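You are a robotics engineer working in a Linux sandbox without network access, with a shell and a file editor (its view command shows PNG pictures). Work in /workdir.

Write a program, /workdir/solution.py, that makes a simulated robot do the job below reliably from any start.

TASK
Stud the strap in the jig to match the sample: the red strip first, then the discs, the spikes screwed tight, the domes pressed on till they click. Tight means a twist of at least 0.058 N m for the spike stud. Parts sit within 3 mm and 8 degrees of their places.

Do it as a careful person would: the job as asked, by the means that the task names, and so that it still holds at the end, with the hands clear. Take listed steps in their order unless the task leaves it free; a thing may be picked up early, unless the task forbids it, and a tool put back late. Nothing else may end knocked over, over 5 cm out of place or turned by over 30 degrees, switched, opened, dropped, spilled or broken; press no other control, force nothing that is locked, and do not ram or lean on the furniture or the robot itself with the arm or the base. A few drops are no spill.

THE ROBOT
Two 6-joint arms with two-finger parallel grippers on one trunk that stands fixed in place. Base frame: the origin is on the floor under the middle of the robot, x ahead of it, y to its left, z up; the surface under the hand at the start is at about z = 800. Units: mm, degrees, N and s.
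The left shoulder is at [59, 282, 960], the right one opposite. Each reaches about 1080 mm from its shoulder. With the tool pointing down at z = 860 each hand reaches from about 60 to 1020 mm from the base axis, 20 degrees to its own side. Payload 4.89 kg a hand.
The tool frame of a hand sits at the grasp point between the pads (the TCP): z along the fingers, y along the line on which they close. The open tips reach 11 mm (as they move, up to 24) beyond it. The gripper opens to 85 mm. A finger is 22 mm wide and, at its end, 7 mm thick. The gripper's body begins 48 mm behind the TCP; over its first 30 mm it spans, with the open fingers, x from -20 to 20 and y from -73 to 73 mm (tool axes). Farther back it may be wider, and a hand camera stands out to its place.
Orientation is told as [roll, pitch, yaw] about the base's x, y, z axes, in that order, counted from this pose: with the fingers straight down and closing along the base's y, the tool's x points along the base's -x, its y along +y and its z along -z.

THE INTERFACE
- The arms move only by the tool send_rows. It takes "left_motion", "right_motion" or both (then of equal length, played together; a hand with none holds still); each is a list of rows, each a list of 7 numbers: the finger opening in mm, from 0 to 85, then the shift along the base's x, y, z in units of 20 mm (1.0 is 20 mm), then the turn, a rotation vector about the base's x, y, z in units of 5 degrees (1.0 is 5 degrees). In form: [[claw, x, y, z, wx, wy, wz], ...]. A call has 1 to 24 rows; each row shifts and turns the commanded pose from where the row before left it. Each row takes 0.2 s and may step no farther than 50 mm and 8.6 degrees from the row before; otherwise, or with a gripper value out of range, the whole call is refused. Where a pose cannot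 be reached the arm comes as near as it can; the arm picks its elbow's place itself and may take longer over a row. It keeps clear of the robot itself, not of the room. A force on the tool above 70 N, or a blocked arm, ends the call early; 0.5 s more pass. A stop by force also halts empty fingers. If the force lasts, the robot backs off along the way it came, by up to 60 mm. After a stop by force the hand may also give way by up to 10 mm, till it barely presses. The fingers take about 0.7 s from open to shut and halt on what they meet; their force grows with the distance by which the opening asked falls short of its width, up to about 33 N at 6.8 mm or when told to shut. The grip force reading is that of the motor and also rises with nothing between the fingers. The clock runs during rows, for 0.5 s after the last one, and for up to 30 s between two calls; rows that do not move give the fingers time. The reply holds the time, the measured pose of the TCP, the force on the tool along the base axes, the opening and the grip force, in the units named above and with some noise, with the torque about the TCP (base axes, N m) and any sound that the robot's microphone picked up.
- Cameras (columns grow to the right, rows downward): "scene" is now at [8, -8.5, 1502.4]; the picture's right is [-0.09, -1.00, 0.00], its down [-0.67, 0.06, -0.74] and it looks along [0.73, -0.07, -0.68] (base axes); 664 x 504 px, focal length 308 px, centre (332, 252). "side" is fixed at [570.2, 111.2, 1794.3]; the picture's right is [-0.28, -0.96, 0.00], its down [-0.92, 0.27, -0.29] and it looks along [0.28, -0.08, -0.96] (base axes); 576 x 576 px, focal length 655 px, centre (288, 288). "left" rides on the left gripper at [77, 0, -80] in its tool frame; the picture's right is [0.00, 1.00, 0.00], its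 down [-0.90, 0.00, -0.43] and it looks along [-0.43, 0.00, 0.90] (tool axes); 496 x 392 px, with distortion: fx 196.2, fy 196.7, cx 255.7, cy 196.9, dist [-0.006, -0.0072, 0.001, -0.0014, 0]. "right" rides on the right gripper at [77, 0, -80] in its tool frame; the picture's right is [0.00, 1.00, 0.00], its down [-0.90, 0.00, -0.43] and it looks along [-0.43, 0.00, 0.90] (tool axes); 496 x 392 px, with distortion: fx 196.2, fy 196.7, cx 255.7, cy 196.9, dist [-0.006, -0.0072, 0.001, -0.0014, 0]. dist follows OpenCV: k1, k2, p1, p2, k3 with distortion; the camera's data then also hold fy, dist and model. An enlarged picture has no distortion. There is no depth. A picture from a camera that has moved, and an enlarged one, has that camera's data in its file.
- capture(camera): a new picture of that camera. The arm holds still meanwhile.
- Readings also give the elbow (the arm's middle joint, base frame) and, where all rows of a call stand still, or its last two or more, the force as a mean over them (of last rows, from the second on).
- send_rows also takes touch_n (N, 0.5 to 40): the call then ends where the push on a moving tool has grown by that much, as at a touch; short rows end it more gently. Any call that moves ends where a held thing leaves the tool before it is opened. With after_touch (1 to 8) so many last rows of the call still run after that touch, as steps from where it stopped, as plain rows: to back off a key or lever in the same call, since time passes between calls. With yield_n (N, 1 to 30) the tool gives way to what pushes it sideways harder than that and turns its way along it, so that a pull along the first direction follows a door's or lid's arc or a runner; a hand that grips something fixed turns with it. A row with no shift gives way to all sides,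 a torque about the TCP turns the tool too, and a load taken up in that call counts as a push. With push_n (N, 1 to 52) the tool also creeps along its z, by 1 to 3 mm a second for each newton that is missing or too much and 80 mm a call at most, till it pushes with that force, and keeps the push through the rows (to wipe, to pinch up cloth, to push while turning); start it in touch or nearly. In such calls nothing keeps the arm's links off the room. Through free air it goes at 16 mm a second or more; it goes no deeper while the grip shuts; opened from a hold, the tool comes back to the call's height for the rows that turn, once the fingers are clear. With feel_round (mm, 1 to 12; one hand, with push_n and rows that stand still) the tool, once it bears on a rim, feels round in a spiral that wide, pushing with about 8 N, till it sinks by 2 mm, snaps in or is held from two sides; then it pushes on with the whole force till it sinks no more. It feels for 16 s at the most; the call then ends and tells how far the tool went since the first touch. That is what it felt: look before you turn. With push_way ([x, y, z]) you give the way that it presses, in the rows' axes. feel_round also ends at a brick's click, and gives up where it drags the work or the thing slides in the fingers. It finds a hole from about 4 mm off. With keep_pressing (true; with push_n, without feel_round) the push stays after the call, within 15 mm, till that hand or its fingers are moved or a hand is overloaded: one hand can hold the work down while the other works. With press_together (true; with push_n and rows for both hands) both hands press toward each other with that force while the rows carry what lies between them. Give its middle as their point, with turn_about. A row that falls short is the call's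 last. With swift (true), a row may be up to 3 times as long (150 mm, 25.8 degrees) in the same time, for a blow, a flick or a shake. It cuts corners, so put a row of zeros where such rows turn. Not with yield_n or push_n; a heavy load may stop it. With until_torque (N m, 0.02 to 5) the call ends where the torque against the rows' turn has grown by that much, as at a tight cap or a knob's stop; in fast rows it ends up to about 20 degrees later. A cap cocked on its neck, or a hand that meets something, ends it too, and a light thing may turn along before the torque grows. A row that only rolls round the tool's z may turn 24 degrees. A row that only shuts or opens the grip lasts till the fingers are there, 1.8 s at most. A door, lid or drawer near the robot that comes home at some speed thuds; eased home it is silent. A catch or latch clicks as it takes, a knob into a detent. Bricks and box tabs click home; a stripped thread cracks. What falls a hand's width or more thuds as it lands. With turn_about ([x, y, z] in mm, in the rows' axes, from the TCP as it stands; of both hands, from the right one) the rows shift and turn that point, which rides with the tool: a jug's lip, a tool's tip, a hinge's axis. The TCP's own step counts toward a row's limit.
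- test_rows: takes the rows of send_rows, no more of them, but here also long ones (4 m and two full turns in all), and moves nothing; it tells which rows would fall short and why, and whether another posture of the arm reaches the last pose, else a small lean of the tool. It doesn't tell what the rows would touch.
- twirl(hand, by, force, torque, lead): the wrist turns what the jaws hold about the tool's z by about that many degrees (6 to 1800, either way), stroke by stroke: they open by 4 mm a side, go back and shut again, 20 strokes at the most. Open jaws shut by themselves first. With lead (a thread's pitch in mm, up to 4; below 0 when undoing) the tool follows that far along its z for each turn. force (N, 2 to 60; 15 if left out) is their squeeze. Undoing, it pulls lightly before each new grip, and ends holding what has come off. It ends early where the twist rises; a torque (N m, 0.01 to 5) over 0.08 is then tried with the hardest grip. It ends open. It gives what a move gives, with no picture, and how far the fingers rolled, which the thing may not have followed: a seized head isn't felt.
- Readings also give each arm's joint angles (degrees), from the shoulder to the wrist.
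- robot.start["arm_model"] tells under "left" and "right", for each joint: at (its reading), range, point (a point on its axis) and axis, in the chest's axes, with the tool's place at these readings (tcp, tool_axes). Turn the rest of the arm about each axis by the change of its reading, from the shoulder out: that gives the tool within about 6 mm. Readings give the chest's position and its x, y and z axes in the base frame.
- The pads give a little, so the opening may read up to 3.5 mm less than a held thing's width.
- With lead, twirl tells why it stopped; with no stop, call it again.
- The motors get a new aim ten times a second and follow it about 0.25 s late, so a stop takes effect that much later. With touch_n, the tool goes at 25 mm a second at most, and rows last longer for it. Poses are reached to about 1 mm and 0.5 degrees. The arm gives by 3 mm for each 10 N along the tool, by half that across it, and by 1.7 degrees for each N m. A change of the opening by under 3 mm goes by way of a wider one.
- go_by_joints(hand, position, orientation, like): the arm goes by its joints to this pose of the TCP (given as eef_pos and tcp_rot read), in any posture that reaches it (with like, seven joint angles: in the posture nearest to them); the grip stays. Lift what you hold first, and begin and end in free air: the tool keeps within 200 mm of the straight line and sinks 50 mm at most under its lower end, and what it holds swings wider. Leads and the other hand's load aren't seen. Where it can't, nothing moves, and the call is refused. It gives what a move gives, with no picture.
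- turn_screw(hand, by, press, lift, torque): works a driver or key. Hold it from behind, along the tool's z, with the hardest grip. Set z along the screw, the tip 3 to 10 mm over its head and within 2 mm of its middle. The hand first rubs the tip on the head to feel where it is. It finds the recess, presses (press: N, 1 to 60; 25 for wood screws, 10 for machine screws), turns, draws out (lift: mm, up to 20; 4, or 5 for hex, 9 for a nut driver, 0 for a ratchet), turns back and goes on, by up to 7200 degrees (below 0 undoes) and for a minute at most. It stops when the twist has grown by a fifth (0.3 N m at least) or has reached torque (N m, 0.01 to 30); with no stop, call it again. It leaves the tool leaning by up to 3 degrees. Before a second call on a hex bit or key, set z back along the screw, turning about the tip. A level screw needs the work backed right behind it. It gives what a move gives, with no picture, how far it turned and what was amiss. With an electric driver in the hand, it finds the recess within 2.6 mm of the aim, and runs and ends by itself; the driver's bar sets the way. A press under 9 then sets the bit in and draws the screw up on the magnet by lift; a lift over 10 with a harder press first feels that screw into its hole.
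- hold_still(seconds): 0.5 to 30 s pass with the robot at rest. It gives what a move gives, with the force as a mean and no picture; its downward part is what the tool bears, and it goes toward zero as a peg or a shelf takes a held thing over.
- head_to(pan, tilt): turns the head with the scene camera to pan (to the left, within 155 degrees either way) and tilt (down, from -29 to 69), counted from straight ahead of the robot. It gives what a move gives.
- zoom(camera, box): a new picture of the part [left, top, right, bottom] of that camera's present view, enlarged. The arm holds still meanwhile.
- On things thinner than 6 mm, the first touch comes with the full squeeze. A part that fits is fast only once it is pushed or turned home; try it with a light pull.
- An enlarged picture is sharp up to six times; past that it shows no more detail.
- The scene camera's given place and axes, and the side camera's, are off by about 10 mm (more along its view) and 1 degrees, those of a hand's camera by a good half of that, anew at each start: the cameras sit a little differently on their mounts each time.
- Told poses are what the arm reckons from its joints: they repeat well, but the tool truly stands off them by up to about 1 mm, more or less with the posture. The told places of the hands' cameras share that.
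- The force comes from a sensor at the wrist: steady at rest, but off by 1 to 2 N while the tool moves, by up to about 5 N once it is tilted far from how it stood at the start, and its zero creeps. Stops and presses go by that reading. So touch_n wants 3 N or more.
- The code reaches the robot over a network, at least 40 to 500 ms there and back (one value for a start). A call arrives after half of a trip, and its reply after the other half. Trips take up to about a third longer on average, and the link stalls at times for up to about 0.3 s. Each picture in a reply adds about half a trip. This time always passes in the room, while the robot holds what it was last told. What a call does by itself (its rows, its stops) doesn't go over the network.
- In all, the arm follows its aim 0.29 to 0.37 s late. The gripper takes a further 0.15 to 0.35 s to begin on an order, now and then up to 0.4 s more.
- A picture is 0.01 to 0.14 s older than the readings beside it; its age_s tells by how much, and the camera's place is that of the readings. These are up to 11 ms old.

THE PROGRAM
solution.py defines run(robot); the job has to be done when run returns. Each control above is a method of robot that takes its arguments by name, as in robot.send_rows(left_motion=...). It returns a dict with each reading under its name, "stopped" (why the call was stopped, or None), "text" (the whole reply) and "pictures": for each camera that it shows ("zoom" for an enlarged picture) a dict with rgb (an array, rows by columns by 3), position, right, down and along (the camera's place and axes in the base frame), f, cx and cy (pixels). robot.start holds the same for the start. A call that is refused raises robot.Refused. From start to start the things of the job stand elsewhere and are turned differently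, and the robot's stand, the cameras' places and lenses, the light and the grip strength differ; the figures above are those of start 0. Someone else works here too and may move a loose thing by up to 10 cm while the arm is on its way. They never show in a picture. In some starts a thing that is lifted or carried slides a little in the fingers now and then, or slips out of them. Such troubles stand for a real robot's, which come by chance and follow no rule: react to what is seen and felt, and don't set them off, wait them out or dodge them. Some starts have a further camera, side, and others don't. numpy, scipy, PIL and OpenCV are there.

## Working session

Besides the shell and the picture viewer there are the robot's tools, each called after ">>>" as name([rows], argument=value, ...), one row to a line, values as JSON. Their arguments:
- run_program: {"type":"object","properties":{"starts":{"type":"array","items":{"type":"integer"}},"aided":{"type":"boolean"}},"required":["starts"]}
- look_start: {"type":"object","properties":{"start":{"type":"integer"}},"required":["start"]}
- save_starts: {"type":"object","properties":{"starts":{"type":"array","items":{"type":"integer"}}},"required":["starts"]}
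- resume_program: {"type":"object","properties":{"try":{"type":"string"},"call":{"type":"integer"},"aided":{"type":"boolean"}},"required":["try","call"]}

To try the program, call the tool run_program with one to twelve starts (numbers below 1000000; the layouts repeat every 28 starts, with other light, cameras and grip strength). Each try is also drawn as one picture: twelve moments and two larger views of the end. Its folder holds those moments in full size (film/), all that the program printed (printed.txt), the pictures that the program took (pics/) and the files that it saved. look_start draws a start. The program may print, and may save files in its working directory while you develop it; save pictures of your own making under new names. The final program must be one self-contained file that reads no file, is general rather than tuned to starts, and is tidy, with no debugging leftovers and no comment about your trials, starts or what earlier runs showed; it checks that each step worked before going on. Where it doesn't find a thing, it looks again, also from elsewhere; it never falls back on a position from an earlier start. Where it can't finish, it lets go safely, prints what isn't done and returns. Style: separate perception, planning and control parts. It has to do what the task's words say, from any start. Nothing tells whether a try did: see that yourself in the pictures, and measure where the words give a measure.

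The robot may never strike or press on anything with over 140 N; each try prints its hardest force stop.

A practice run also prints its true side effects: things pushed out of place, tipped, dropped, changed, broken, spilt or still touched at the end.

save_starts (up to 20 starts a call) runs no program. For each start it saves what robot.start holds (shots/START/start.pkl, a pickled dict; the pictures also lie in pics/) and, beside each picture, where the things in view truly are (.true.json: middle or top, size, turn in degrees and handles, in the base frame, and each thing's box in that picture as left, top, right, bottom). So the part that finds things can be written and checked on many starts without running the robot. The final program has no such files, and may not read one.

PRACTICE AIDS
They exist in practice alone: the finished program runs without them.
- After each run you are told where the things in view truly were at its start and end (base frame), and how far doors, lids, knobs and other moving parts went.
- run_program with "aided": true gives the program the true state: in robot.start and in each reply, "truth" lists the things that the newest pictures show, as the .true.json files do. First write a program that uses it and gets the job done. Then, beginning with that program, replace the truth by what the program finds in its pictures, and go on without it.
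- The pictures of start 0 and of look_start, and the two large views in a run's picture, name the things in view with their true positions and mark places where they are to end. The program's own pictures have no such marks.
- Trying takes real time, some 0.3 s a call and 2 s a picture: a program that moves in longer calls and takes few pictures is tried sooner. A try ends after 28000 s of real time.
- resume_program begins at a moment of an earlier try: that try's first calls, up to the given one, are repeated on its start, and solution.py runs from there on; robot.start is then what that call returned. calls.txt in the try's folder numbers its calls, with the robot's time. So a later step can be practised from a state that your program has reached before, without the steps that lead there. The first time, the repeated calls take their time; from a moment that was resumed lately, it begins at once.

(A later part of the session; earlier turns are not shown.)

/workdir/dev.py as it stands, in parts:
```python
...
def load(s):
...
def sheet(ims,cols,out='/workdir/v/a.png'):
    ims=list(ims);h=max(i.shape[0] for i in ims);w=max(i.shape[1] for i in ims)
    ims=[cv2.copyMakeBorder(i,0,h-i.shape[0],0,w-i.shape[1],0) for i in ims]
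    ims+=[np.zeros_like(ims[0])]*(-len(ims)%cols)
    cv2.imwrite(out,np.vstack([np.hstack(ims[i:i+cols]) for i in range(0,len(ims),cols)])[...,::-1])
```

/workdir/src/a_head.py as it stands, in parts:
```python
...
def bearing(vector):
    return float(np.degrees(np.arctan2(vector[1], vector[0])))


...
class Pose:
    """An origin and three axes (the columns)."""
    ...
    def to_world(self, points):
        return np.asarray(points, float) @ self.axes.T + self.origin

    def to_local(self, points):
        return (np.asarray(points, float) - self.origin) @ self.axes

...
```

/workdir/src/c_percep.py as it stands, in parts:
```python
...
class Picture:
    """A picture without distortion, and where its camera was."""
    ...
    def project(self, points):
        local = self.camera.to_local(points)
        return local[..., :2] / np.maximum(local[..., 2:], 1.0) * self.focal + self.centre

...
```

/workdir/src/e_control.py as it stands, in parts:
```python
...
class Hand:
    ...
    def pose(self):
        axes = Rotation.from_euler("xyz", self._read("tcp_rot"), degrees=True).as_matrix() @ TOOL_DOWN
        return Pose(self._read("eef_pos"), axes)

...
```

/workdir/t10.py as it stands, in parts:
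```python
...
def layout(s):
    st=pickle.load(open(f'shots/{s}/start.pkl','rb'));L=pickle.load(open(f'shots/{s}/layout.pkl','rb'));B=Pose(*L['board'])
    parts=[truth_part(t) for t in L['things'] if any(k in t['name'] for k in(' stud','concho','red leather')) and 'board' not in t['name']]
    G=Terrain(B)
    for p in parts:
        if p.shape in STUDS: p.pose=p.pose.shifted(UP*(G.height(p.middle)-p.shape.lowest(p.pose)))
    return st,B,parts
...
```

```bash
cd /workdir; cat src/e_control.py; cat dev.py; cat t10.py
```

```text
# ---------------------------------------------------------------- control

MAX_ROWS = 24
ROLL_STEP = 23.0


class Link:
    """The robot, and its latest readings."""

    def __init__(self, robot):
        self.robot = robot
        self.readings = robot.start
        self.sounds = []

    def send(self, side, rows, **options):
        """Play rows on one arm; tells whether they were stopped early."""
        for first in range(0, len(rows), MAX_ROWS):
            motion = [[float(value) for value in row] for row in rows[first:first + MAX_ROWS]]
            try:
                self.readings = self.robot.send_rows(**{side + "_motion": motion}, **options)
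            except self.robot.Refused as refusal:
                raise Setback(f"the {side} arm refused a move: {refusal}") from refusal
            self.sounds.append(str(self.readings.get("heard", "")))
            if self.readings["stopped"]:
                return True
        return False


class Hand:
    """One arm with its gripper and camera."""

    def __init__(self, link, side):
        self.link, self.side = link, side
        self.arm = Arm(link.robot.start, side)
        self.claw = float(min(self.opening, WIDE_OPEN))
        self.grip = None
        self.view = link.robot.start["pictures"][side]
        self.mount = self.pose.inverse() @ Picture(self.view).camera
        self.mount_error = Pose(np.zeros(3))

    def _read(self, name):
        return np.array(self.link.readings[f"{self.side}_{name}"], float)

    @property
    def pose(self):
        axes = Rotation.from_euler("xyz", self._read("tcp_rot"), degrees=True).as_matrix() @ TOOL_DOWN
        return Pose(self._read("eef_pos"), axes)

    @property
    def opening(self):
        return float(self._read("grip_width"))

    @property
    def twist(self):
        """The torque that resists tightening."""
        return float(-self._read("ft_torque") @ self.pose.z)

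    def _row(self, shift=(0, 0, 0), rotation=(0, 0, 0)):
        return [self.claw, *np.divide(shift, 20.0), *np.divide(rotation, 5.0)]

    def _send(self, rows, **options):
        return self.link.send(self.side, rows, **options)

    def move(self, *corners, claw=None):
        """Go through free air, pausing at each corner."""
        self.claw = self.claw if claw is None else claw
        rows, here = [], self.pose
        for corner in corners:
            rows += [self._row()] * bool(rows)
            for pose in waypoints(self.arm, here, corner):
                rows.append(self._row(pose.origin - here.origin, turn_between(here.axes, pose.axes)))
                here = pose
        if self._send(rows):
            raise Setback(f"the {self.side} hand was stopped on its way")
        if np.linalg.norm(self.pose.origin - here.origin) > 8.0:
            raise Setback(f"the {self.side} hand did not arrive")

    def settle(self, goal):
        """Take out what is left of a move's error, in the arm's smallest steps."""
        for _ in range(4):
            shift, rotation = goal.origin - self.pose.origin, turn_between(self.pose.axes, goal.axes)
            if np.abs(shift[:2]).max() <= 0.55 and abs(shift[2]) <= 0.8 and np.abs(rotation).max() <= 0.4:
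                return
            self._send([self._row(np.clip(np.rint(shift), -9, 9), np.clip(np.rint(rotation * 2) / 2, -3, 3)), self._row()])

    def rise(self, distance):
        """Go straight up, gently at first."""
        steps = [min(distance, 4.0)] + [(distance - 4.0) / 2] * 2 * (distance > 4.0)
        self._send([self._row(UP * step) for step in steps])

    def feel(self, distance, step=1.5, force=3.5):
        """Go up, or down for a distance below zero, until something is felt; tells whether it was."""
        count = min(int(np.ceil(abs(distance) / step)), MAX_ROWS)
        return self._send([self._row(UP * distance / count)] * count + [self._row()] * (count < MAX_ROWS), touch_n=force)

    def press(self, force):
        self._send([self._row()] * 6, push_n=force, push_way=[0.0, 0.0, -1.0])

    def rest(self):
        self._send([self._row()])

    def set_claw(self, opening):
        self.claw = opening
        self.rest()

    def roll(self, degrees, step=ROLL_STEP, **options):
        """Turn about the fingers' own axis; tells whether that was stopped early."""
        count = max(int(np.ceil(abs(degrees) / step)), 1)
        return self._send([self._row(rotation=self.pose.z * degrees / count)] * count, **options)

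    def roll_to(self, angle, **options):
        return self.roll(angle - self.arm.roll(self.pose), **options)

    def look(self, point, width):
        """An enlarged picture of about that width around a point."""
        tool = self.pose
        x, y, depth = (tool @ self.mount @ self.mount_error).to_local(point)
        size, focal = np.array(self.view["rgb"].shape[1::-1]), self.view["f"]
        half = size / 2 * np.clip(focal * width / max(depth, 1.0) / size[0], 1 / 6, 1.0)
        centre = np.clip([self.view["cx"], self.view["cy"]] + np.array([x, y]) * focal / max(depth, 1.0), half, size - half)
        reply = self.link.robot.zoom(camera=self.side, box=[float(v) for v in (*(centre - half), *(centre + half))])
        picture = Picture(reply["pictures"]["zoom"], self.mount_error)
        picture.tool = tool
        return picture


import glob,pickle,time,sys
def source(): return ''.join(open(f).read() for f in sorted(glob.glob('/workdir/src/*.py')))
exec(compile(source(),'src','exec'))
np.set_printoptions(precision=2,suppress=True,linewidth=220)
def tthings(r,name):
    T=r['truth'];T=T if isinstance(T,list) else T['things']
    return [t for t in T if name in t['name']]
def load(s):
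    D=pickle.load(open(f'/workdir/data/{s}.pkl','rb'))
    def pic(p):
        x=D['fix'][p['side']];p=dict(p);p['cx']+=.5;p['cy']+=.5
        q=Picture(p,Pose(x[:3],turn_by(x[3:])));q.d=p;return q
    D['pics']=lambda t:[pic(p) for p in D['shots'] if t in p['tag']]
    c=np.array(tthings(D['start'],'red leather')[0]['centre']);d=np.mean([x['centre'] for x in tthings(D['start'],'concho')],0)
    e=np.array([0,np.sign(d[1]-c[1]),0.]);n=np.cross(UP,e);o=c-80*n;o[2]=809
    D['board']=Pose(o,np.column_stack([e,n,UP]))
    return D
def draw(pic,items,crop=None,size=240,gamma=.7):
    im=(255*(pic.rgb/255.)**gamma).astype(np.uint8)
    if crop is not None:
        c=pic.project(crop[0]);h=crop[1]*pic.scale(crop[0]);k=size/(2*h);M=np.array([[k,0,size/2-k*c[0]],[0,k,size/2-k*c[1]]])
        im=cv2.warpAffine(im,M,(size,size),flags=cv2.INTER_CUBIC)
    else: M=np.eye(3)[:2]
    for sh,po in items:
        for u in pic.project(outline(sh,po,pic,1.5)[0]):
            u=M@[*u,1];cv2.circle(im,(int(u[0]*16),int(u[1]*16)),10,(0,255,0),-1,cv2.LINE_AA,4)
    return im
def sheet(ims,cols,out='/workdir/v/a.png'):
    ims=list(ims);h=max(i.shape[0] for i in ims);w=max(i.shape[1] for i in ims)
    ims=[cv2.copyMakeBorder(i,0,h-i.shape[0],0,w-i.shape[1],0) for i in ims]
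    ims+=[np.zeros_like(ims[0])]*(-len(ims)%cols)
    cv2.imwrite(out,np.vstack([np.hstack(ims[i:i+cols]) for i in range(0,len(ims),cols)])[...,::-1])
from dev import *
def truth_part(t):
    sh={'s':SPIKE,'d':DOME,'r':STRIP}.get(t['name'][0],DISC)
    ax=upright(t['yaw'],t['tilt']);c=np.array(t['centre'],float)
    if sh in(STRIP,DISC): c[2]=t['foot_top_z'][0]+sh.height/2
    return Part(sh,Pose(c-ax[:,2]*sh.height/2,ax),colour=t['name'].split()[0] if sh is DISC else '')
KINDS=[SPIKE,DOME]*3+[SPIKE]
def layout(s):
    st=pickle.load(open(f'shots/{s}/start.pkl','rb'));L=pickle.load(open(f'shots/{s}/layout.pkl','rb'));B=Pose(*L['board'])
    parts=[truth_part(t) for t in L['things'] if any(k in t['name'] for k in(' stud','concho','red leather')) and 'board' not in t['name']]
    G=Terrain(B)
    for p in parts:
        if p.shape in STUDS: p.pose=p.pose.shifted(UP*(G.height(p.middle)-p.shape.lowest(p.pose)))
    return st,B,parts
def fixed(B):
    f=[Part(POST_FOR[k],B@Pose(np.array([x,0,4.]))) for k,x in zip(KINDS,POST_OFFSETS)]
    return f+[Part(k,B@Pose(SAMPLE+[x,0,11 if k is SPIKE else 7])) for k,x in zip(KINDS,POST_OFFSETS)]
if __name__=='__main__':
  for s in [int(a) for a in sys.argv[1:]] or range(28):
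    st,B,parts=layout(s);arms=[Arm(st,k) for k in('left','right')];F=fixed(B);out=[];t0=time.time()
    for a in arms:
        T=Pose(np.array(st[a.side+'_eef_pos']),Rotation.from_euler('xyz',st[a.side+'_tcp_rot'],degrees=True).as_matrix()@TOOL_DOWN)
        assert abs(a.roll(T)-a.sense*st[a.side+'_joint angles'][6])<.5,(a.roll(T),st[a.side+'_joint angles'])
    steps=[(STRIP,3,4)]+[(DISC,i,7) for i in(0,2,4,6)]+[(SPIKE,i,11) for i in(0,2,4,6)]+[(DOME,i,7) for i in(1,3,5)]
    for sh,i,z in steps:
        seat=B@Pose(np.array([POST_OFFSETS[i],0,z]));c=[p for p in parts if p.shape is sh]
        if not c: out.append('none');continue
        p=min(c,key=lambda p:p.pose.tilt);parts.remove(p);txt=''
        for k in range(5):
            try: m=Planner(arms,B,p,F+parts).next_move(seat)
            except Setback as e: txt+='FAIL';break
            lean=np.degrees(np.arcsin(-m.pick.axes[2,0]))
            txt+='%s%d'%(m.arm.side[0].upper(),round(lean))+('@%d'%m.grip.pose.origin[0] if sh is STRIP else '')
            if m.spot is None: break
            txt+='>(%d,%d;%d h%.1f f%.1f)'%(*B.to_local(m.spot)[:2],m.tilt,m.grip.hold,m.grip.fall(m.tilt))
            p=Part(sh,sh.resting(m.spot,upright(m.heading,-m.tilt if abs(m.tilt)>30 else 0)))
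        F.append(Part(sh,seat));out.append(txt)
    print(s,B.origin[:2],' '.join(out),'%.1fs'%(time.time()-t0),flush=True)
```

```bash
cd /workdir; cat lib2.py; cat ba0.py; cat prep.py; ls runs; ls shots/3 shots/3/pics data
```

```text
import sys; sys.path.insert(0,'/workdir')
from dev import *
from kin0 import Kin
TOOL_DOWN=np.diag([-1.,1.,-1.])
def tool(heading,lean=0.): return turn(UP,heading)@turn(Y_AXIS,-lean)@TOOL_DOWN
def tip_reach(w):
    s=-0.096+w/114;return 24+57*(np.sqrt(1-s*s)-0.995)
class H:
    def __init__(s,robot,side):
        s.r=robot;s.side=side;s.last=robot.start;s.claw=float(min(85,s.get('grip_width')));s.n=0
        s.shots=[]
        if s.get('grip_force')>5: s.claw=0.
        st=pickle.load(open('/workdir/shots/3/start.pkl','rb'))
        s.kin=Kin(st,side)
        s.mount=Pose(np.array([77,0,-80.]),np.array([[0,1,0],[-.9,0,-.435],[-.435,0,.9]]).T)
    def get(s,k): return s.last[s.side+'_'+k]
    @property
    def pose(s): return Pose(np.array(s.get('eef_pos'),float),Rotation.from_euler('xyz',s.get('tcp_rot'),degrees=True).as_matrix()@TOOL_DOWN)
    def show(s,tag=''):
        print(tag,'t',s.last['t'],s.get('eef_pos'),s.get('tcp_rot'),'F',s.get('force'),'T',s.get('ft_torque'),'g',s.get('grip_width'),s.get('grip_force'),'|',(s.last['stopped'] or '')[:150].replace('the force on the tool changed by as much as was asked','TOUCH').split('; the comm')[0],'|',s.extra())
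    def extra(s):
        return ' / '.join(l for l in s.last['text'].split('\n') if l and not l.startswith(('left_','right_','t:','chest','head pan','left joints','right joints','stopped')))
    def extra0(s):
        return ' / '.join(l for l in s.last['text'].split('\n') if l and not l.startswith(('left_','right_','t:','chest','head pan')))
    def rows(s,rows,**kw):
        s.last=s.r.send_rows(**{s.side+'_motion':[[float(x) for x in r] for r in rows]},**kw);return s.last
    def by(s,d,w=(0,0,0),step=40,ang=8,still=0,**kw):
        d=np.array(d,float);w=np.array(w,float)
        n=max(1,int(np.ceil(max(np.linalg.norm(d)/step,np.linalg.norm(w)/ang))))
        rows=[[s.claw,*(d/n/20),*(w/n/5)]]*n+[[s.claw,0,0,0,0,0,0]]*still
        for i in range(0,len(rows),24):
            s.rows(rows[i:i+24],**kw)
            if s.last['stopped']: break
        return s.last
    def to(s,T,claw=None,fine=False,**kw):
        if claw is not None: s.claw=claw
        p=s.pose;s.by(T.origin-p.origin,turn_between(p.axes,T.axes),**kw)
        if fine:
            for i in range(4):
                p=s.pose;d=T.origin-p.origin;w=turn_between(p.axes,T.axes)
                if abs(d).max()<=.55 and abs(w).max()<.35: break
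                s.by(np.round(d),np.round(w*2)/2,still=1)
    def grip(s,c):
        s.claw=c;return s.rows([[c,0,0,0,0,0,0]])
    def still(s,n=2): return s.rows([[s.claw,0,0,0,0,0,0]]*n)
    def zoom(s,target,width,tag=''):
        c=(s.pose@s.mount).to_local(target)
        u,v=255.7+196.2*c[0]/c[2],196.9+196.7*c[1]/c[2];hw=max(41.5,196.2*width/2/c[2]);hh=hw*388/496
        u=np.clip(u,hw,496-hw);v=np.clip(v,hh,392-hh)
        r=s.r.zoom(camera=s.side,box=[float(u-hw),float(v-hh),float(u+hw),float(v+hh)]);p=dict(r['pictures']['zoom'])
        p.update(side=s.side,tag=tag,tcp=s.pose.origin,R=s.pose.axes,truth=r.get('truth'),target=np.array(target,float),width=s.get('grip_width'));s.shots.append(p);return p
def tell(p,name,near=None):
    for t in tthings(p,name):
        if near is None or gap(t['centre'],near)<25: print('   truth',{k:v for k,v in t.items() if k not in('box','size')})
def save(*hands): pickle.dump(dict(shots=[p for h in hands for p in h.shots]),open('shots.pkl','wb'))
def P(x,y,z,R): return Pose(np.array([x,y,z],float),R)
from lib1 import *
from scipy.optimize import least_squares
import sys
np.set_printoptions(precision=3,suppress=True,linewidth=200)
class View:
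    def __init__(s,p,fix=np.zeros(6)):
        s.p=p;s.rgb=p['rgb'];s.f=p['f'];s.c=np.array([p['cx'],p['cy']])
        C=np.array([p['right'],p['down'],p['along']]).T;U,_,V=np.linalg.svd(C);s.C0=U@V;s.o0=np.array(p['position'],float);s.set(fix)
    def set(s,fix):
        s.C=s.C0@Rot.from_rotvec(fix[3:6],degrees=True).as_matrix();s.o=s.o0+s.C0@fix[:3]
    def project(s,P):
        c=(np.asarray(P)-s.o)@s.C;return c[...,:2]/c[...,2:]*s.f+s.c
    def ray(s,uv):
        d=np.concatenate([(uv-s.c)/s.f,np.ones(uv.shape[:-1]+(1,))],-1)@s.C.T;return d/np.linalg.norm(d,axis=-1,keepdims=True)
    def H(s,centre,size,scale):
        # ortho pixel -> picture pixel
        A=np.array([[1/scale,0,centre[0]-size/2-s.o[0]],[0,-1/scale,centre[1]+size/2-s.o[1]],[0,0,centre[2]-s.o[2]]])
        K=np.array([[s.f,0,s.c[0]],[0,s.f,s.c[1]],[0,0,1]]);return K@s.C.T@A
def flatten(g,sig):
    g=g.astype(np.float32);d=g-cv2.GaussianBlur(g,(0,0),sig);sd=np.sqrt(cv2.GaussianBlur(d*d,(0,0),sig*2)+9)
    return np.clip(128+45*d/sd,0,255).astype(np.uint8)
def tracks(views,T,size=200,scale=2.5):
    N=int(size*scale);ims=[];Hs=[];ok=[]
    for v in views:
        H=v.H(T,size,scale);Hs.append(H);g=cv2.cvtColor(v.rgb,cv2.COLOR_RGB2GRAY)
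        ims.append(flatten(cv2.warpPerspective(g,H,(N,N),flags=cv2.WARP_INVERSE_MAP|cv2.INTER_CUBIC,borderMode=cv2.BORDER_REPLICATE),8))
        ok.append(cv2.erode(cv2.warpPerspective(np.ones_like(g),H,(N,N),flags=cv2.WARP_INVERSE_MAP),np.ones((25,25)),borderValue=0))
    pts=cv2.goodFeaturesToTrack(ims[0],300,0.05,12,mask=ok[0],blockSize=9).reshape(-1,2).astype(int)
    obs=np.full((len(views),len(pts),2),np.nan);r=12;S=36
    for j,im in enumerate(ims):
        pad=cv2.copyMakeBorder(im,S+r,S+r,S+r,S+r,cv2.BORDER_CONSTANT,value=128)
        for i,(x,y) in enumerate(pts):
            t=ims[0][y-r:y+r+1,x-r:x+r+1]
            m=cv2.matchTemplate(pad[y:y+2*(S+r)+1,x:x+2*(S+r)+1],t,cv2.TM_CCOEFF_NORMED)
            _,best,_,(a,b)=cv2.minMaxLoc(m)
            if best<.75 or min(a,b)==0 or max(a,b)==2*S: continue
            dx=(m[b,a-1]-m[b,a+1])/(2*(m[b,a-1]+m[b,a+1]-2*best));dy=(m[b-1,a]-m[b+1,a])/(2*(m[b-1,a]+m[b+1,a]-2*best))
            m2=m.copy();m2[max(b-4,0):b+5,max(a-4,0):a+5]=0
            q=np.array([x+a-S+dx,y+b-S+dy,1])
            if m2.max()>best-.1 or not(0<=q[0]<N-1 and 0<=q[1]<N-1) or not ok[j][int(q[1]),int(q[0])]: continue
            h=Hs[j]@q;obs[j,i]=h[:2]/h[2]
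    return obs[:,np.isfinite(obs[...,0]).sum(0)>=4],ims
def solve(views,obs,extra=False,verbose=True):
    w=np.isfinite(obs[...,0]).astype(float);o=np.nan_to_num(obs);f0=[v.f for v in views];c0=[v.c.copy() for v in views]
    def res(x):
        for v,f,c in zip(views,f0,c0):
            v.set(x)
            if extra: v.f=f*(1+x[6]/100);v.c=c+x[7:9]
        D=np.array([v.ray(u) for v,u in zip(views,o)]);O=np.array([v.o for v in views])
        M=(np.eye(3)-D[...,:,None]*D[...,None,:])*w[...,None,None]
        P=np.linalg.solve(M.sum(0)+1e-9*np.eye(3),np.einsum('vnij,vj->ni',M,O)[...,None])[...,0]
        return np.array([v.project(P) for v in views])-o,P
    x=np.zeros(9 if extra else 6)
    for lim in(6,2,1.2,.8):
        x=least_squares(lambda x:(res(x)[0]*w[...,None]).ravel(),x,loss='soft_l1',f_scale=lim/3,diff_step=None,x_scale=1).x
        r,P=res(x);e=np.linalg.norm(r,axis=-1)
        bad=(e*w>lim).any(0);w[:,bad]=0 if lim<3 else w[:,bad]
    good=w.sum(0)>0
    if verbose: print('n',good.sum(),'of',len(good),'rms',np.sqrt((e**2*w).sum()/w.sum()).round(3),'x',x,'per view',w.sum(1).astype(int),'\n   mean',((r*w[...,None]).sum(1)/(w.sum(1)[:,None]+1e-9)).round(2).tolist())
    return x,P[good]
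if __name__=='__main__':
  for f in sys.argv[1:]:
    D=pickle.load(open(f,'rb'))
    for k in('left','right'):
        ps=[p for p in D['shots'] if p['side']==k and p['tag']=='cal'];vs=[View(p) for p in ps]
        obs,ims=tracks(vs,ps[0]['target']-[0,0,4])
        x,P=solve(vs,obs);print('   z',np.histogram(P[:,2],np.arange(797.75,822,.5))[0], np.median(P[P[:,2]<803,2]))
        solve([View(p) for p in ps],obs,True)
        cv2.imwrite('v/a.png',cv2.resize(np.vstack([np.hstack(ims[:3]),np.hstack(ims[3:6])]),None,fx=.7,fy=.7))
from ba0 import *
import os
for f in sys.argv[1:]:
    D=pickle.load(open(f+'/shots.pkl','rb'));D['fix']={}
    for k in('left','right'):
        ps=[p for p in D['shots'] if p['side']==k and p['tag']=='cal'];vs=[View(p) for p in ps]
        obs,ims=tracks(vs,ps[0]['target']-[0,0,4])
        x,P=solve(vs,obs,verbose=False);D['fix'][k]=x;print(f,k,len(P),obs.shape[1],x,np.median(P[P[:,2]<804,2]).round(2))
    os.makedirs('data',exist_ok=True);pickle.dump(D,open('data/%s.pkl'%f.split('start')[1],'wb'))
003_start3
004_start3
005_start3
006_start0
006_start3
007_start0
008_start0
009_start0
010_start11
010_start17
010_start19
010_start21
010_start22
010_start3
010_start4
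010_start6
011_start3
012_start3
013_start3
014_start3
015_start3
016_start14
016_start3
data:
11.pkl
17.pkl
19.pkl
21.pkl
22.pkl
3.pkl
4.pkl
6.pkl

shots/3:
layout.pkl
pics
start.pkl

shots/3/pics:
000_left.json
000_left.png
000_left.true.json
000_right.json
000_right.png
000_right.true.json
000_scene.json
000_scene.png
000_scene.true.json
000_side.json
000_side.png
000_side.true.json
```

View /workdir/start0/pics/000_scene.png

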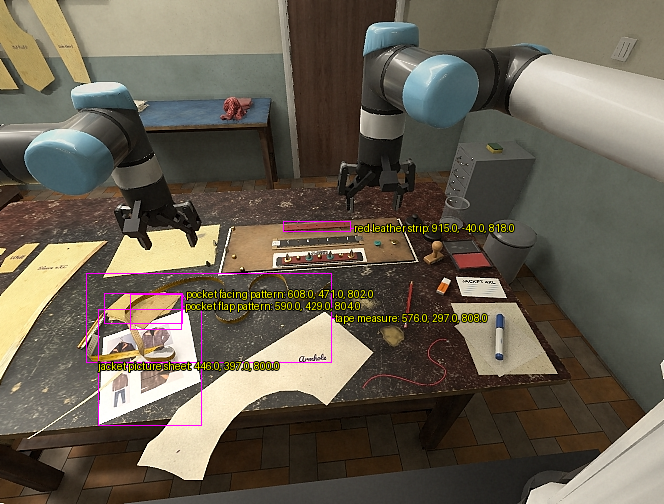

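```bash
cd /workdir; python3 t10.py
```

```text
0 [835. -40.] R10@-16 R0 R0 R0 R0 L0 L0 L0 L0>(-200,-90;0 h2.3 f-0.6)R0 L0 L0 R0 1.8s
1 [885. -90.] R-40@-8 R5 R0 R0 R0 L0 FAIL R0 L0>(-200,-90;0 h2.3 f-0.5)R0 L10 L20 R5 2.2s
2 [565.  40.] R0@0 L0 L0 L0 L0 R0 R0 L10>(-150,60;0 h0.8 f-5.5)R0 R33>(-275,-60;14 h2.5 f7.2)R0 L0 R0 R0 2.3s
3 [615.  90.] R0@0 L0 L0 L0 L0 R0 R0 R0 R0 R0 R0 FAIL 1.4s
4 [ 835. -140.] R0@0 R0 R0 R0 R0 L0 L0>(-225,-30;0 h2.0 f-1.5)R0 R15>(-50,60;0 h1.8 f-1.5)R0 L0>(-225,-60;0 h2.3 f-0.6)R0 L5 L15 L0>(-275,0;-88 h3.0 f2.1)L14>(-275,0;14 h2.8 f2.2)R10 3.3s
5 [615.  90.] R0@0 L0 L0 L0 L0 L0 R0 R0 R33>(-250,-90;14 h2.5 f7.2)R0 R0 R0 R-40 1.7s
6 [835.  60.] L10@7 R15 R5 R0 R0 L0 L0 L33>(-275,60;14 h2.5 f7.2)L0 L33>(-225,60;14 h2.5 f7.2)L0 L0 L0 L0 1.6s
7 [835. -40.] R10@-16 R0 R0 R0 R0 L0 L0 L33>(-250,-90;14 h2.5 f7.2)L0 L33>(-275,-30;14 h2.5 f7.2)L0>(-200,-90;0 h2.0 f-1.5)R0 L0 L0 L5 2.1s
8 [835.  60.] L10@7 R15 R5 R0 R0 L0 L0 L0 L18>(-275,-90;14 h2.2 f3.7)L0 L10 L0 L0 1.7s
9 [835. -40.] R10@-16 R0 R0 R0 R0 L0 L0 L10>(-200,60;0 h0.8 f-5.5)L0 L18>(-275,60;14 h2.2 f3.7)L0>(-200,-90;0 h2.0 f-1.5)R0 L0 L0 L10 2.3s
10 [615.  90.] R0@0 L0 L0 L0 L0 R0 R0 L0 R0 R0 R0 R0 1.7s
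11 [885.  60.] L-40@10 R25 R15 R10 R0 L0 L0 L0>(-275,0;-88 h3.0 f-0.3)L14>(-275,-30;14 h2.3 f2.1)L0 L33>(-275,-90;14 h2.5 f7.2)L5>(200,-90;0 h1.8 f-1.5)R0 L0 L0 L10 1.9s
12 [835. -90.] R0@-25 R0 R0 R0 R0 L5>(-175,60;0 h1.8 f-1.5)L0 L0 L0>(-200,-90;0 h2.0 f-1.5)R0 L0>(-200,-60;0 h2.0 f-1.5)R0 L0 L10 L20 2.8s
13 [615.  90.] R0@0 L0 L0 L0 L0 L10>(-125,60;0 h0.8 f-5.5)R0 R0 R0 R0 R0 R0 R0 2.4s
14 [565.  40.] R0@0 L0 L0 L0 L0 R0 R0 R0 R0 R0 R0 R0 1.8s
15 [835. -40.] R10@-16 R0 R0 R0 R0 L0 L0 FAIL L0>(-200,-90;0 h2.0 f-1.5)R0 L0 L0 R0 2.4s
16 [835.  10.] L20@7 R10 R0 R0 R0 L0 L0 L0 R25>(125,60;0 h1.8 f-1.5)R0 L0 L0 L0 2.1s
17 [565.  40.] R0@0 L0 L0 L0 L0 R0 R0 L10>(-250,-30;0 h0.8 f-5.5)R0 R18>(-275,60;14 h2.2 f3.7)R0 L0 R0 R16>(-250,-90;14 h2.6 f2.9)R0 2.7s
18 [ 835. -140.] R0@0 R0 R0 R0 R0 L0 R15>(-50,60;0 h1.8 f-1.5)R0 R0 L20>(-50,60;0 h1.8 f-1.5)R0 L5 R0 L25 2.6s
19 [835.  60.] L10@7 R15 R5 R0 R0 L0 L0 L0 L0 L0 L0 L0 1.6s
20 [835. -40.] R10@-16 R0 R0 R0 R0 L0 L0 L0 L16>(-275,90;14 h2.0 f3.7)L0>(-200,-90;0 h2.0 f-1.5)R0 L0 L0 L10 2.0s
21 [835.  10.] L20@7 R10 R0 R0 R0 L0 L0 L0 R25>(125,60;0 h1.8 f-1.5)R0 L0 L0 L0 1.9s
22 [835.  10.] L20@7 R10 R0 R0 R0 L0 L0 L0 L5>(200,-90;0 h1.8 f-1.5)R0 L0 L0 L30>(-275,-90;90 h2.2 f2.4)L16>(-275,-90;14 h2.6 f2.9)L0 2.6s
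23 [615.  90.] R0@0 L0 L0 L0 L0 R0 R0 L0 R33>(-275,-90;14 h2.5 f7.2)R0 R0 R0 R0 1.7s
24 [835.  60.] L10@7 R15 R5 R0 R0 L0 L0 L0 L0 L0 L0 L0 1.6s
25 [835.  10.] L20@7 R10 R0 R0 R0 L0 L0 L0 L0>(-275,0;-88 h3.0 f-0.3)L14>(-275,-30;14 h2.3 f2.1)R-40>(125,60;0 h1.8 f-1.5)R0 L0 L0 L16>(-275,-90;14 h2.6 f2.9)L0 2.0s
26 [835. -90.] R0@-25 R0 R0 R0 R0 L0 L0 L0>(-200,-60;0 h2.0 f-1.5)R0 L0>(-200,-60;0 h2.0 f-1.5)R0 L0 L5 L20 2.2s
27 [ 835. -140.] R0@0 R0 R0 R0 R0 R0 R20>(-50,60;0 h1.8 f-1.5)R0 R0 L20>(-50,60;0 h1.8 f-1.5)R0 R0 L15 L25 2.4s
```

```bash
cd /workdir; cat > t11.py <<'E'
from t10 import *
for s in range(28):
    st,B,parts=layout(s)
    print(s,B.origin[:2],'xdir',B.axes[:2,0],' '.join('%s(%d,%d;t%d h%d)'%(p.shape.name[0],*B.to_local(p.middle)[:2],p.pose.tilt,bearing(B.axes.T@p.pose.z) if p.pose.tilt>3 else 0) for p in parts if p.shape in STUDS))
E
python3 t11.py
```

```text
0 [835. -40.] xdir [ 0. -1.] s(-304,-21;t0 h0) s(-356,-75;t7 h-145) s(-354,26;t0 h0) s(-341,-16;t7 h-171) d(-301,98;t0 h0) d(-276,-54;t0 h0) d(-243,-116;t0 h0)
1 [885. -90.] xdir [ 0. -1.] s(-242,-54;t0 h0) s(-329,54;t0 h0) s(-351,15;t9 h-160) s(-204,-114;t0 h0) d(-292,-105;t0 h0) d(-219,18;t0 h0) d(-246,-112;t0 h0)
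2 [565.  40.] xdir [0. 1.] s(-229,-45;t0 h0) s(-283,-148;t106 h168) s(-237,3;t0 h0) s(-316,94;t0 h0) d(-280,72;t0 h0) d(-225,-108;t0 h0) d(-192,73;t0 h0)
3 [615.  90.] xdir [0. 1.] s(-218,-71;t0 h0) s(-270,-77;t0 h0) s(-180,26;t0 h0) s(-300,-15;t0 h0) d(-335,23;t0 h0) d(-294,-130;t89 h179) d(-266,15;t0 h0)
4 [ 835. -140.] xdir [ 0. -1.] s(-339,-82;t7 h2) s(-236,-26;t0 h0) s(-322,-47;t0 h0) s(-182,70;t0 h0) d(-214,51;t0 h0) d(-247,81;t0 h0) d(-335,-3;t102 h93)
5 [615.  90.] xdir [0. 1.] s(-226,-149;t106 h0) s(-329,57;t0 h0) s(-230,109;t0 h0) s(-198,-21;t0 h0) d(-374,53;t0 h0) d(-296,92;t0 h0) d(-318,-33;t0 h0)
6 [835.  60.] xdir [ 0. -1.] s(-290,-148;t106 h-179) s(-352,77;t0 h0) s(-321,-90;t0 h0) s(-229,-148;t106 h173) d(-290,-61;t0 h0) d(-256,-80;t0 h0) d(-326,92;t0 h0)
7 [835. -40.] xdir [ 0. -1.] s(-341,10;t107 h-31) s(-262,-149;t106 h-11) s(-175,76;t0 h0) s(-180,-114;t0 h0) d(-207,66;t0 h0) d(-317,-182;t0 h0) d(-321,100;t0 h0)
8 [835.  60.] xdir [ 0. -1.] s(-174,-29;t0 h0) s(-273,-34;t0 h0) s(-239,-143;t92 h-178) s(-386,81;t0 h0) d(-165,27;t0 h0) d(-197,-107;t0 h0) d(-327,3;t0 h0)
9 [835. -40.] xdir [ 0. -1.] s(-237,107;t0 h0) s(-205,85;t0 h0) s(-317,89;t0 h0) s(-334,53;t92 h-97) d(-330,13;t0 h0) d(-252,-116;t0 h0) d(-288,-67;t0 h0)
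10 [615.  90.] xdir [0. 1.] s(-142,87;t0 h0) s(-394,61;t0 h0) s(-328,25;t0 h0) s(-297,65;t0 h0) d(-180,90;t0 h0) d(-245,-82;t0 h0) d(-200,-51;t0 h0)
11 [885.  60.] xdir [ 0. -1.] s(-173,21;t0 h0) s(-335,-87;t107 h-85) s(-256,-21;t0 h0) s(-326,23;t89 h82) d(-247,38;t0 h0) d(-381,-73;t0 h0) d(-148,90;t0 h0)
12 [835. -90.] xdir [ 0. -1.] s(-221,114;t0 h0) s(-367,-88;t0 h0) s(-327,-65;t0 h0) s(-212,-32;t0 h0) d(-359,27;t5 h-54) d(-252,-91;t0 h0) d(-150,103;t0 h0)
13 [615.  90.] xdir [0. 1.] s(-163,2;t0 h0) s(-304,60;t0 h0) s(-198,40;t0 h0) s(-226,-49;t0 h0) d(-357,65;t0 h0) d(-186,-82;t0 h0) d(-240,-117;t0 h0)
14 [565.  40.] xdir [0. 1.] s(-335,-114;t0 h0) s(-285,80;t0 h0) s(-227,-116;t0 h0) s(-264,35;t0 h0) d(-274,-3;t0 h0) d(-173,-113;t0 h0) d(-189,70;t0 h0)
15 [835. -40.] xdir [ 0. -1.] s(-360,9;t0 h0) s(-163,75;t0 h0) s(-312,16;t0 h0) s(-216,-58;t0 h0) d(-193,82;t0 h0) d(-270,-48;t0 h0) d(-258,-156;t0 h0)
16 [835.  10.] xdir [ 0. -1.] s(-208,7;t0 h0) s(-222,-44;t0 h0) s(-207,81;t0 h0) s(-329,-125;t0 h0) d(-326,72;t0 h0) d(-265,-88;t0 h0) d(-196,52;t0 h0)
17 [565.  40.] xdir [0. 1.] s(-294,22;t0 h0) s(-328,55;t92 h96) s(-250,-76;t0 h0) s(-314,-24;t0 h0) d(-246,-152;t89 h178) d(-304,113;t0 h0) d(-214,60;t0 h0)
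18 [ 835. -140.] xdir [ 0. -1.] s(-261,4;t0 h0) s(-170,69;t0 h0) s(-319,-184;t0 h0) s(-272,101;t0 h0) d(-301,-10;t0 h0) d(-227,-28;t0 h0) d(-355,105;t5 h-61)
19 [835.  60.] xdir [ 0. -1.] s(-168,47;t0 h0) s(-279,-161;t0 h0) s(-86,45;t0 h0) s(-201,13;t0 h0) d(-288,66;t0 h0) d(-332,53;t0 h0) d(-277,101;t0 h0)
20 [835. -40.] xdir [ 0. -1.] s(-333,111;t89 h-87) s(-323,-24;t0 h0) s(-167,23;t0 h0) s(-202,71;t0 h0) d(-362,106;t4 h180) d(-261,-48;t0 h0) d(-326,-125;t0 h0)
21 [835.  10.] xdir [ 0. -1.] s(-327,-36;t0 h0) s(-251,98;t0 h0) s(-149,99;t0 h0) s(-292,-84;t0 h0) d(-383,103;t0 h0) d(-229,25;t0 h0) d(-323,110;t0 h0)
22 [835.  10.] xdir [ 0. -1.] s(-214,-4;t0 h0) s(-172,-44;t0 h0) s(-204,47;t0 h0) s(-393,-27;t0 h0) d(-155,55;t0 h0) d(-333,-77;t180 h108) d(-294,-107;t0 h0)
23 [615.  90.] xdir [0. 1.] s(-158,108;t0 h0) s(-258,100;t0 h0) s(-265,-142;t106 h24) s(-168,-27;t0 h0) d(-332,47;t8 h-105) d(-198,32;t0 h0) d(-288,-26;t0 h0)
24 [835.  60.] xdir [ 0. -1.] s(-303,-86;t0 h0) s(-210,-41;t0 h0) s(-158,46;t0 h0) s(-280,1;t0 h0) d(-254,-55;t0 h0) d(-201,103;t0 h0) d(-159,92;t0 h0)
25 [835.  10.] xdir [ 0. -1.] s(-389,94;t0 h0) s(-335,6;t89 h85) s(-288,-6;t0 h0) s(-227,6;t0 h0) d(-219,108;t0 h0) d(-251,-110;t0 h0) d(-341,-102;t89 h-72)
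26 [835. -90.] xdir [ 0. -1.] s(-297,43;t0 h0) s(-218,12;t0 h0) s(-355,-14;t0 h0) s(-266,93;t0 h0) d(-327,-6;t0 h0) d(-299,-39;t0 h0) d(-201,60;t0 h0)
27 [ 835. -140.] xdir [ 0. -1.] s(-329,-120;t0 h0) s(-290,27;t0 h0) s(-231,-115;t0 h0) s(-323,11;t0 h0) d(-227,-45;t0 h0) d(-280,71;t0 h0) d(-351,97;t0 h0)
```

```bash
cd /workdir; cat > t11.py <<'E'
from t10 import *
import collections
for s in (0,2,3,4,11):
    st=pickle.load(open(f'shots/{s}/start.pkl','rb'));L=pickle.load(open(f'shots/{s}/layout.pkl','rb'));B=Pose(*L['board'])
    print(s,B.origin)
    for t in L['things']:
        if 'foot_top_z' in t and t['foot_top_z'][1]>822 and ' stud' not in t['name']: print('   ',t['name'][:40],B.to_local(t['centre'])[:2],t['size'],t['foot_top_z'])
E
python3 t11.py; python3 - <<'E'
import sys; sys.path.insert(0,'/workdir')
from dev import *
D=load(3)
import collections
print(collections.Counter(p['tag'] for p in D['shots']))
for r in ('012','013'):
    S=pickle.load(open(f'/workdir/runs/{r}_start3/shots.pkl','rb'));print([(p['tag'],p['tcp'].round()[2]) for p in S['shots']])
E
head -c 1500 runs/016_start3/printed.txt; ls runs/016_start3
```

```text
0 [835. -40. 809.]
2 [565.  40. 809.]
    rubber stamp [ 370. -115.] [62.0, 32.0, 78.0] [800.0, 878.0]
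    sample card [  0. -80.] [300.0, 66.0, 38.0] [809.0, 847.0]
    waist strap [0. 0.] [280.0, 42.0, 16.0] [809.0, 825.0]
3 [615.  90. 809.]
    waist strap [0. 0.] [280.0, 42.0, 16.0] [809.0, 825.0]
    sample card [  0. -80.] [300.0, 66.0, 38.0] [809.0, 847.0]
    iron pattern weight [360.  75.] [66.0, 66.0, 48.0] [800.0, 848.0]
4 [ 835. -140.  809.]
11 [885.  60. 809.]
Counter({'cal': 14, 'survey': 12, 'spike stud': 12, 'dome stud': 9, 'post': 8, 'strip': 4, 'brass concho disc': 2, 'teal concho disc': 2, 'sample': 2})
[('strip', np.float64(840.0)), ('strip', np.float64(864.0)), ('strip', np.float64(852.0)), ('strip', np.float64(836.0)), ('strip', np.float64(886.0)), ('disc', np.float64(840.0)), ('disc', np.float64(866.0)), ('disc', np.float64(852.0)), ('disc', np.float64(840.0)), ('disc', np.float64(890.0)), ('disc', np.float64(840.0)), ('disc', np.float64(865.0)), ('disc', np.float64(852.0)), ('disc', np.float64(840.0)), ('disc', np.float64(890.0)), ('disc', np.float64(840.0)), ('disc', np.float64(866.0)), ('disc', np.float64(852.0)), ('disc', np.float64(840.0)), ('disc', np.float64(890.0)), ('disc', np.float64(840.0)), ('disc', np.float64(865.0)), ('disc', np.float64(852.0)), ('disc', np.float64(840.0)), ('disc', np.float64(889.0))]
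[('s', np.float64(835.0)), ('s', np.float64(870.0)), ('s', np.float64(854.0)), ('s', np.float64(850.0)), ('s', np.float64(850.0)), ('s', np.float64(849.0)), ('s', np.float64(849.0)), ('s', np.float64(909.0)), ('s', np.float64(834.0)), ('s', np.float64(885.0)), ('s', np.float64(850.0)), ('s', np.float64(842.0)), ('s', np.float64(841.0)), ('s', np.float64(841.0)), ('s', np.float64(841.0)), ('s', np.float64(841.0)), ('s', np.float64(840.0)), ('s', np.float64(840.0)), ('s', np.float64(886.0))]
down (4, 0) [619.1 -12.  851.8] t 13.4 [619.3, -12.5, 851.1] [-0.1, 0.2, 0.0] F [0.2, -0.5, 0.8] T [0.08, 0.05, -0.01] g 12.4 41.2 | stopped in row 4 (right hand): TOUCH | 
   truth {'name': 'spike stud', 'centre': [620.0, -12.0, 838.0], 'yaw': 110.0, 'tilt': 0, 'foot_top_z': [825.0, 851.0]}
   truth {'name': 'waist strap', 'centre': [615.0, 90.0, 817.0], 'yaw': -90.0, 'tilt': 0, 'foot_top_z': [809.0, 825.0]}
up t 14.7 [619.4, -12.4, 854.4] [-0.1, 0.2, 0.0] F [0.7, -0.1, 0.0] T [0.01, 0.13, -0.01] g 12.4 41.4 |  | 
down (3, 0) [618.2 -12.3 852.3] t 19.8 [618.2, -12.3, 851.2] [-0.1, 0.2, 0.0] F [0.4, 0.2, 1.2] T [-0.03, 0.06, 0.01] g 12.4 40.7 | stopped in row 4 (right hand): TOUCH | 
   truth {'name': 'spike stud', 'centre': [619.0, -12.0, 838.0], 'yaw': 110.0, 'tilt': 0, 'foot_top_z': [825.0, 851.0]}
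   truth {'name': 'waist strap', 'centre': [615.0, 90.0, 817.0], 'yaw': -90.0, 'tilt': 0, 'foot_top_z': [809.0, 825.0]}
up t 21.0 [618.3, -12.3, 854.3] [-0.1, 0.2, 0.0] F [0.1, 0.1, 0.2] T [-0.03, 0.04, -0.01] g 12.4 40.6 |  | 
down (2, 0) [617.3 -12.4 852.1] t 23.6 [617.3, -12.5, 851.2] [-0.1, 0.2, 0.0] F [1.0, -0.2, 1.6] T [0.03, 0.14, -0.01] g 12.4 40.5 | stopped in row 4 (right hand): TOUCH | 
   truth {'name': 'spike stud', 'centre': [618.0, -12.0, 838.0], 'yaw': 110.0, 'tilt': 0, 'foot_top_z': [825.0, 851.0]}
   truth {'name': 'waist strap', 'centre': [615.0, 90.0, 817.0], 'yaw': -90.0, 'tilt': 0, 'foot_top_z': [809.0, 825.0]}
up t 24.8 [617.0, -12.4, 854.2] [-0.1, 0.2, 0.calls.txt
film
film.png
pics
printed.txt
shots.pkl
solution.py
```

```bash
cd /workdir; python3 - <<'E'
import sys; sys.path.insert(0,'/workdir')
from dev import *
ims=[]
for s in (3,22):
    D=load(s)
    for t in ('cal','strip','sample'):
        ims.append(D['pics'](t)[0].rgb)
sheet(ims,3)
E
```

```text
(no output)
```

View /workdir/v/a.png

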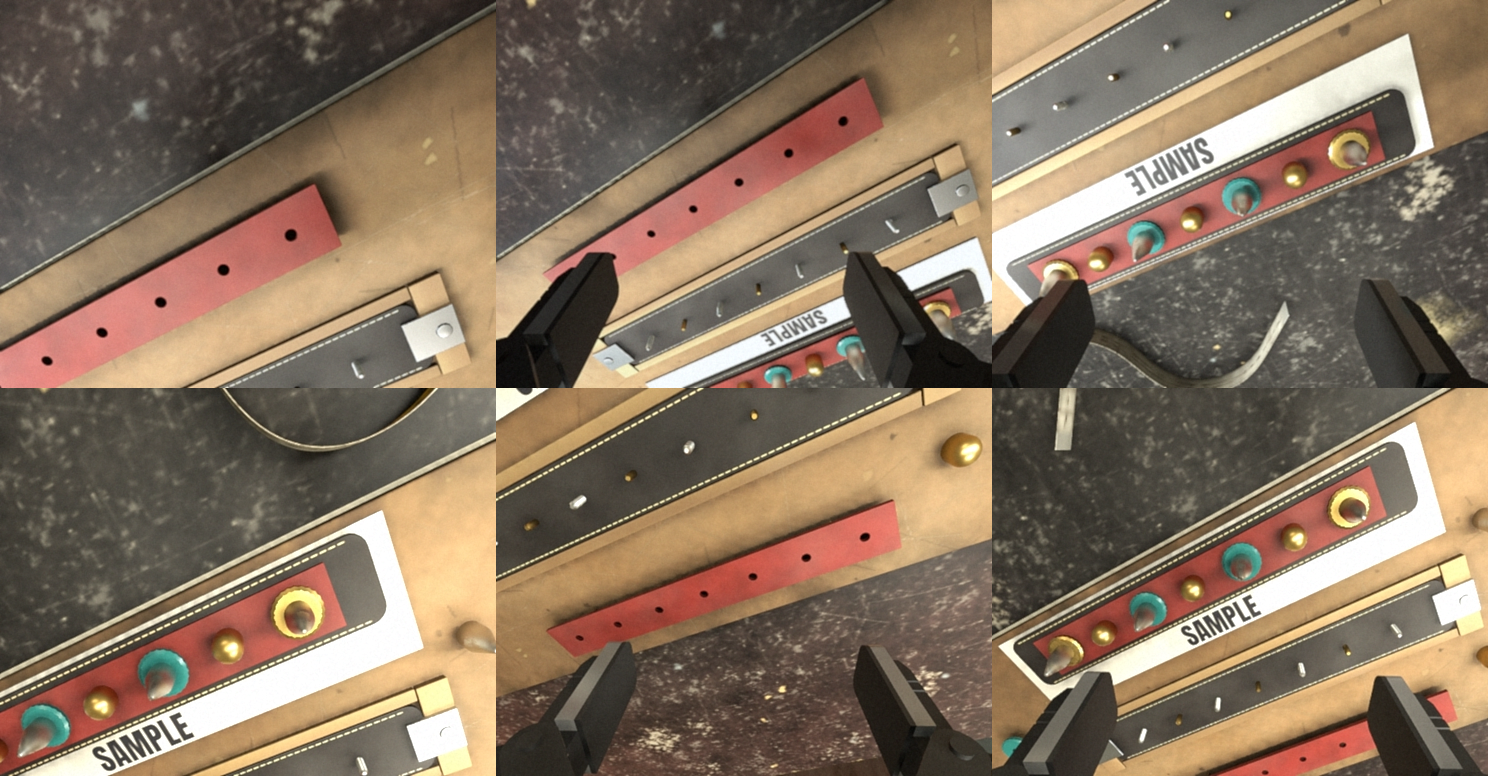

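```bash
cd /workdir; cat > t11.py <<'E'
from t10 import *
import collections,json
seen=collections.defaultdict(list)
for s in range(28):
    L=pickle.load(open(f'shots/{s}/layout.pkl','rb'));B=Pose(*L['board'])
    T=list(L['things'])
    for f in glob.glob(f'shots/{s}/pics/*.true.json'):
        j=json.load(open(f));T+=j if isinstance(j,list) else j['things']
    names=set()
    for t in T:
        if 'foot_top_z' in t and t['foot_top_z'][1]>822 and ' stud' not in t['name'] and t['name'] not in names:
            names.add(t['name']);seen[t['name']].append((s,*B.to_local(t['centre'])[:2].round().astype(int).tolist(),int(t['foot_top_z'][1])))
for k,v in seen.items(): print(k,v[:14])
E
python3 t11.py; ls runs/010_start22; tail -c 2500 runs/010_start22/printed.txt
```

```text
rubber stamp [(2, 370, -115, 878), (10, 370, -115, 878), (14, 370, -115, 878), (17, 370, -115, 878), (18, 370, -115, 878), (23, 370, -115, 878)]
sample card [(2, 0, -80, 847), (3, 0, -80, 847), (5, 0, -80, 847), (9, 0, -80, 847), (27, 0, -80, 847)]
waist strap [(2, 0, 0, 825), (3, 0, 0, 825), (5, 0, 0, 825), (10, 0, 0, 825), (13, 0, 0, 825), (14, 0, 0, 825)]
iron pattern weight [(3, 360, 75, 848), (10, 360, 75, 848), (13, 360, 75, 848), (14, 360, 75, 848), (17, 405, 0, 848), (23, 360, 75, 848)]
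calls.txt
film
film.png
pics
printed.txt
shots.pkl
solution.py
```

```bash
cd /workdir; cat > t11.py <<'E'
from t10 import *
ims=[]
for s in (0,1,2,3,4,8,11,16):
    st,B,parts=layout(s);p=Picture(st['pictures']['scene'])
    im=p.rgb.copy()
    for x in (305,400,500):
        for y in (-118,0,118):
            a,b=p.project(B.to_world([[x,y,-9],[x,y,91]]))
    c=p.project(B.to_world([330,0,0])).astype(int)
    k=3;M=np.array([[k,0,180-k*c[0]],[0,k,200-k*c[1]]],float);im=cv2.warpAffine(im,M,(360,340),flags=cv2.INTER_CUBIC)
    for x in (305,405):
        for y in (-118,118):
            a,b=(p.project(B.to_world([[x,y,-9],[x,y,91]]))*k+M[:,2]).astype(int);cv2.line(im,tuple(a.tolist()),tuple(b.tolist()),(0,255,0),1)
    ims.append(im)
sheet(ims,4)
E
python3 t11.py; cut -d' ' -f1-6 all_truth.txt | head -5; grep -o -i "[a-z ]*pot[a-z ]*.\{0,120\}" all_truth.txt | head
```

```text
== 0 ['scene', 'right', 'left', 'side']
    brass 
    brass 
    dome s
    dome s
```

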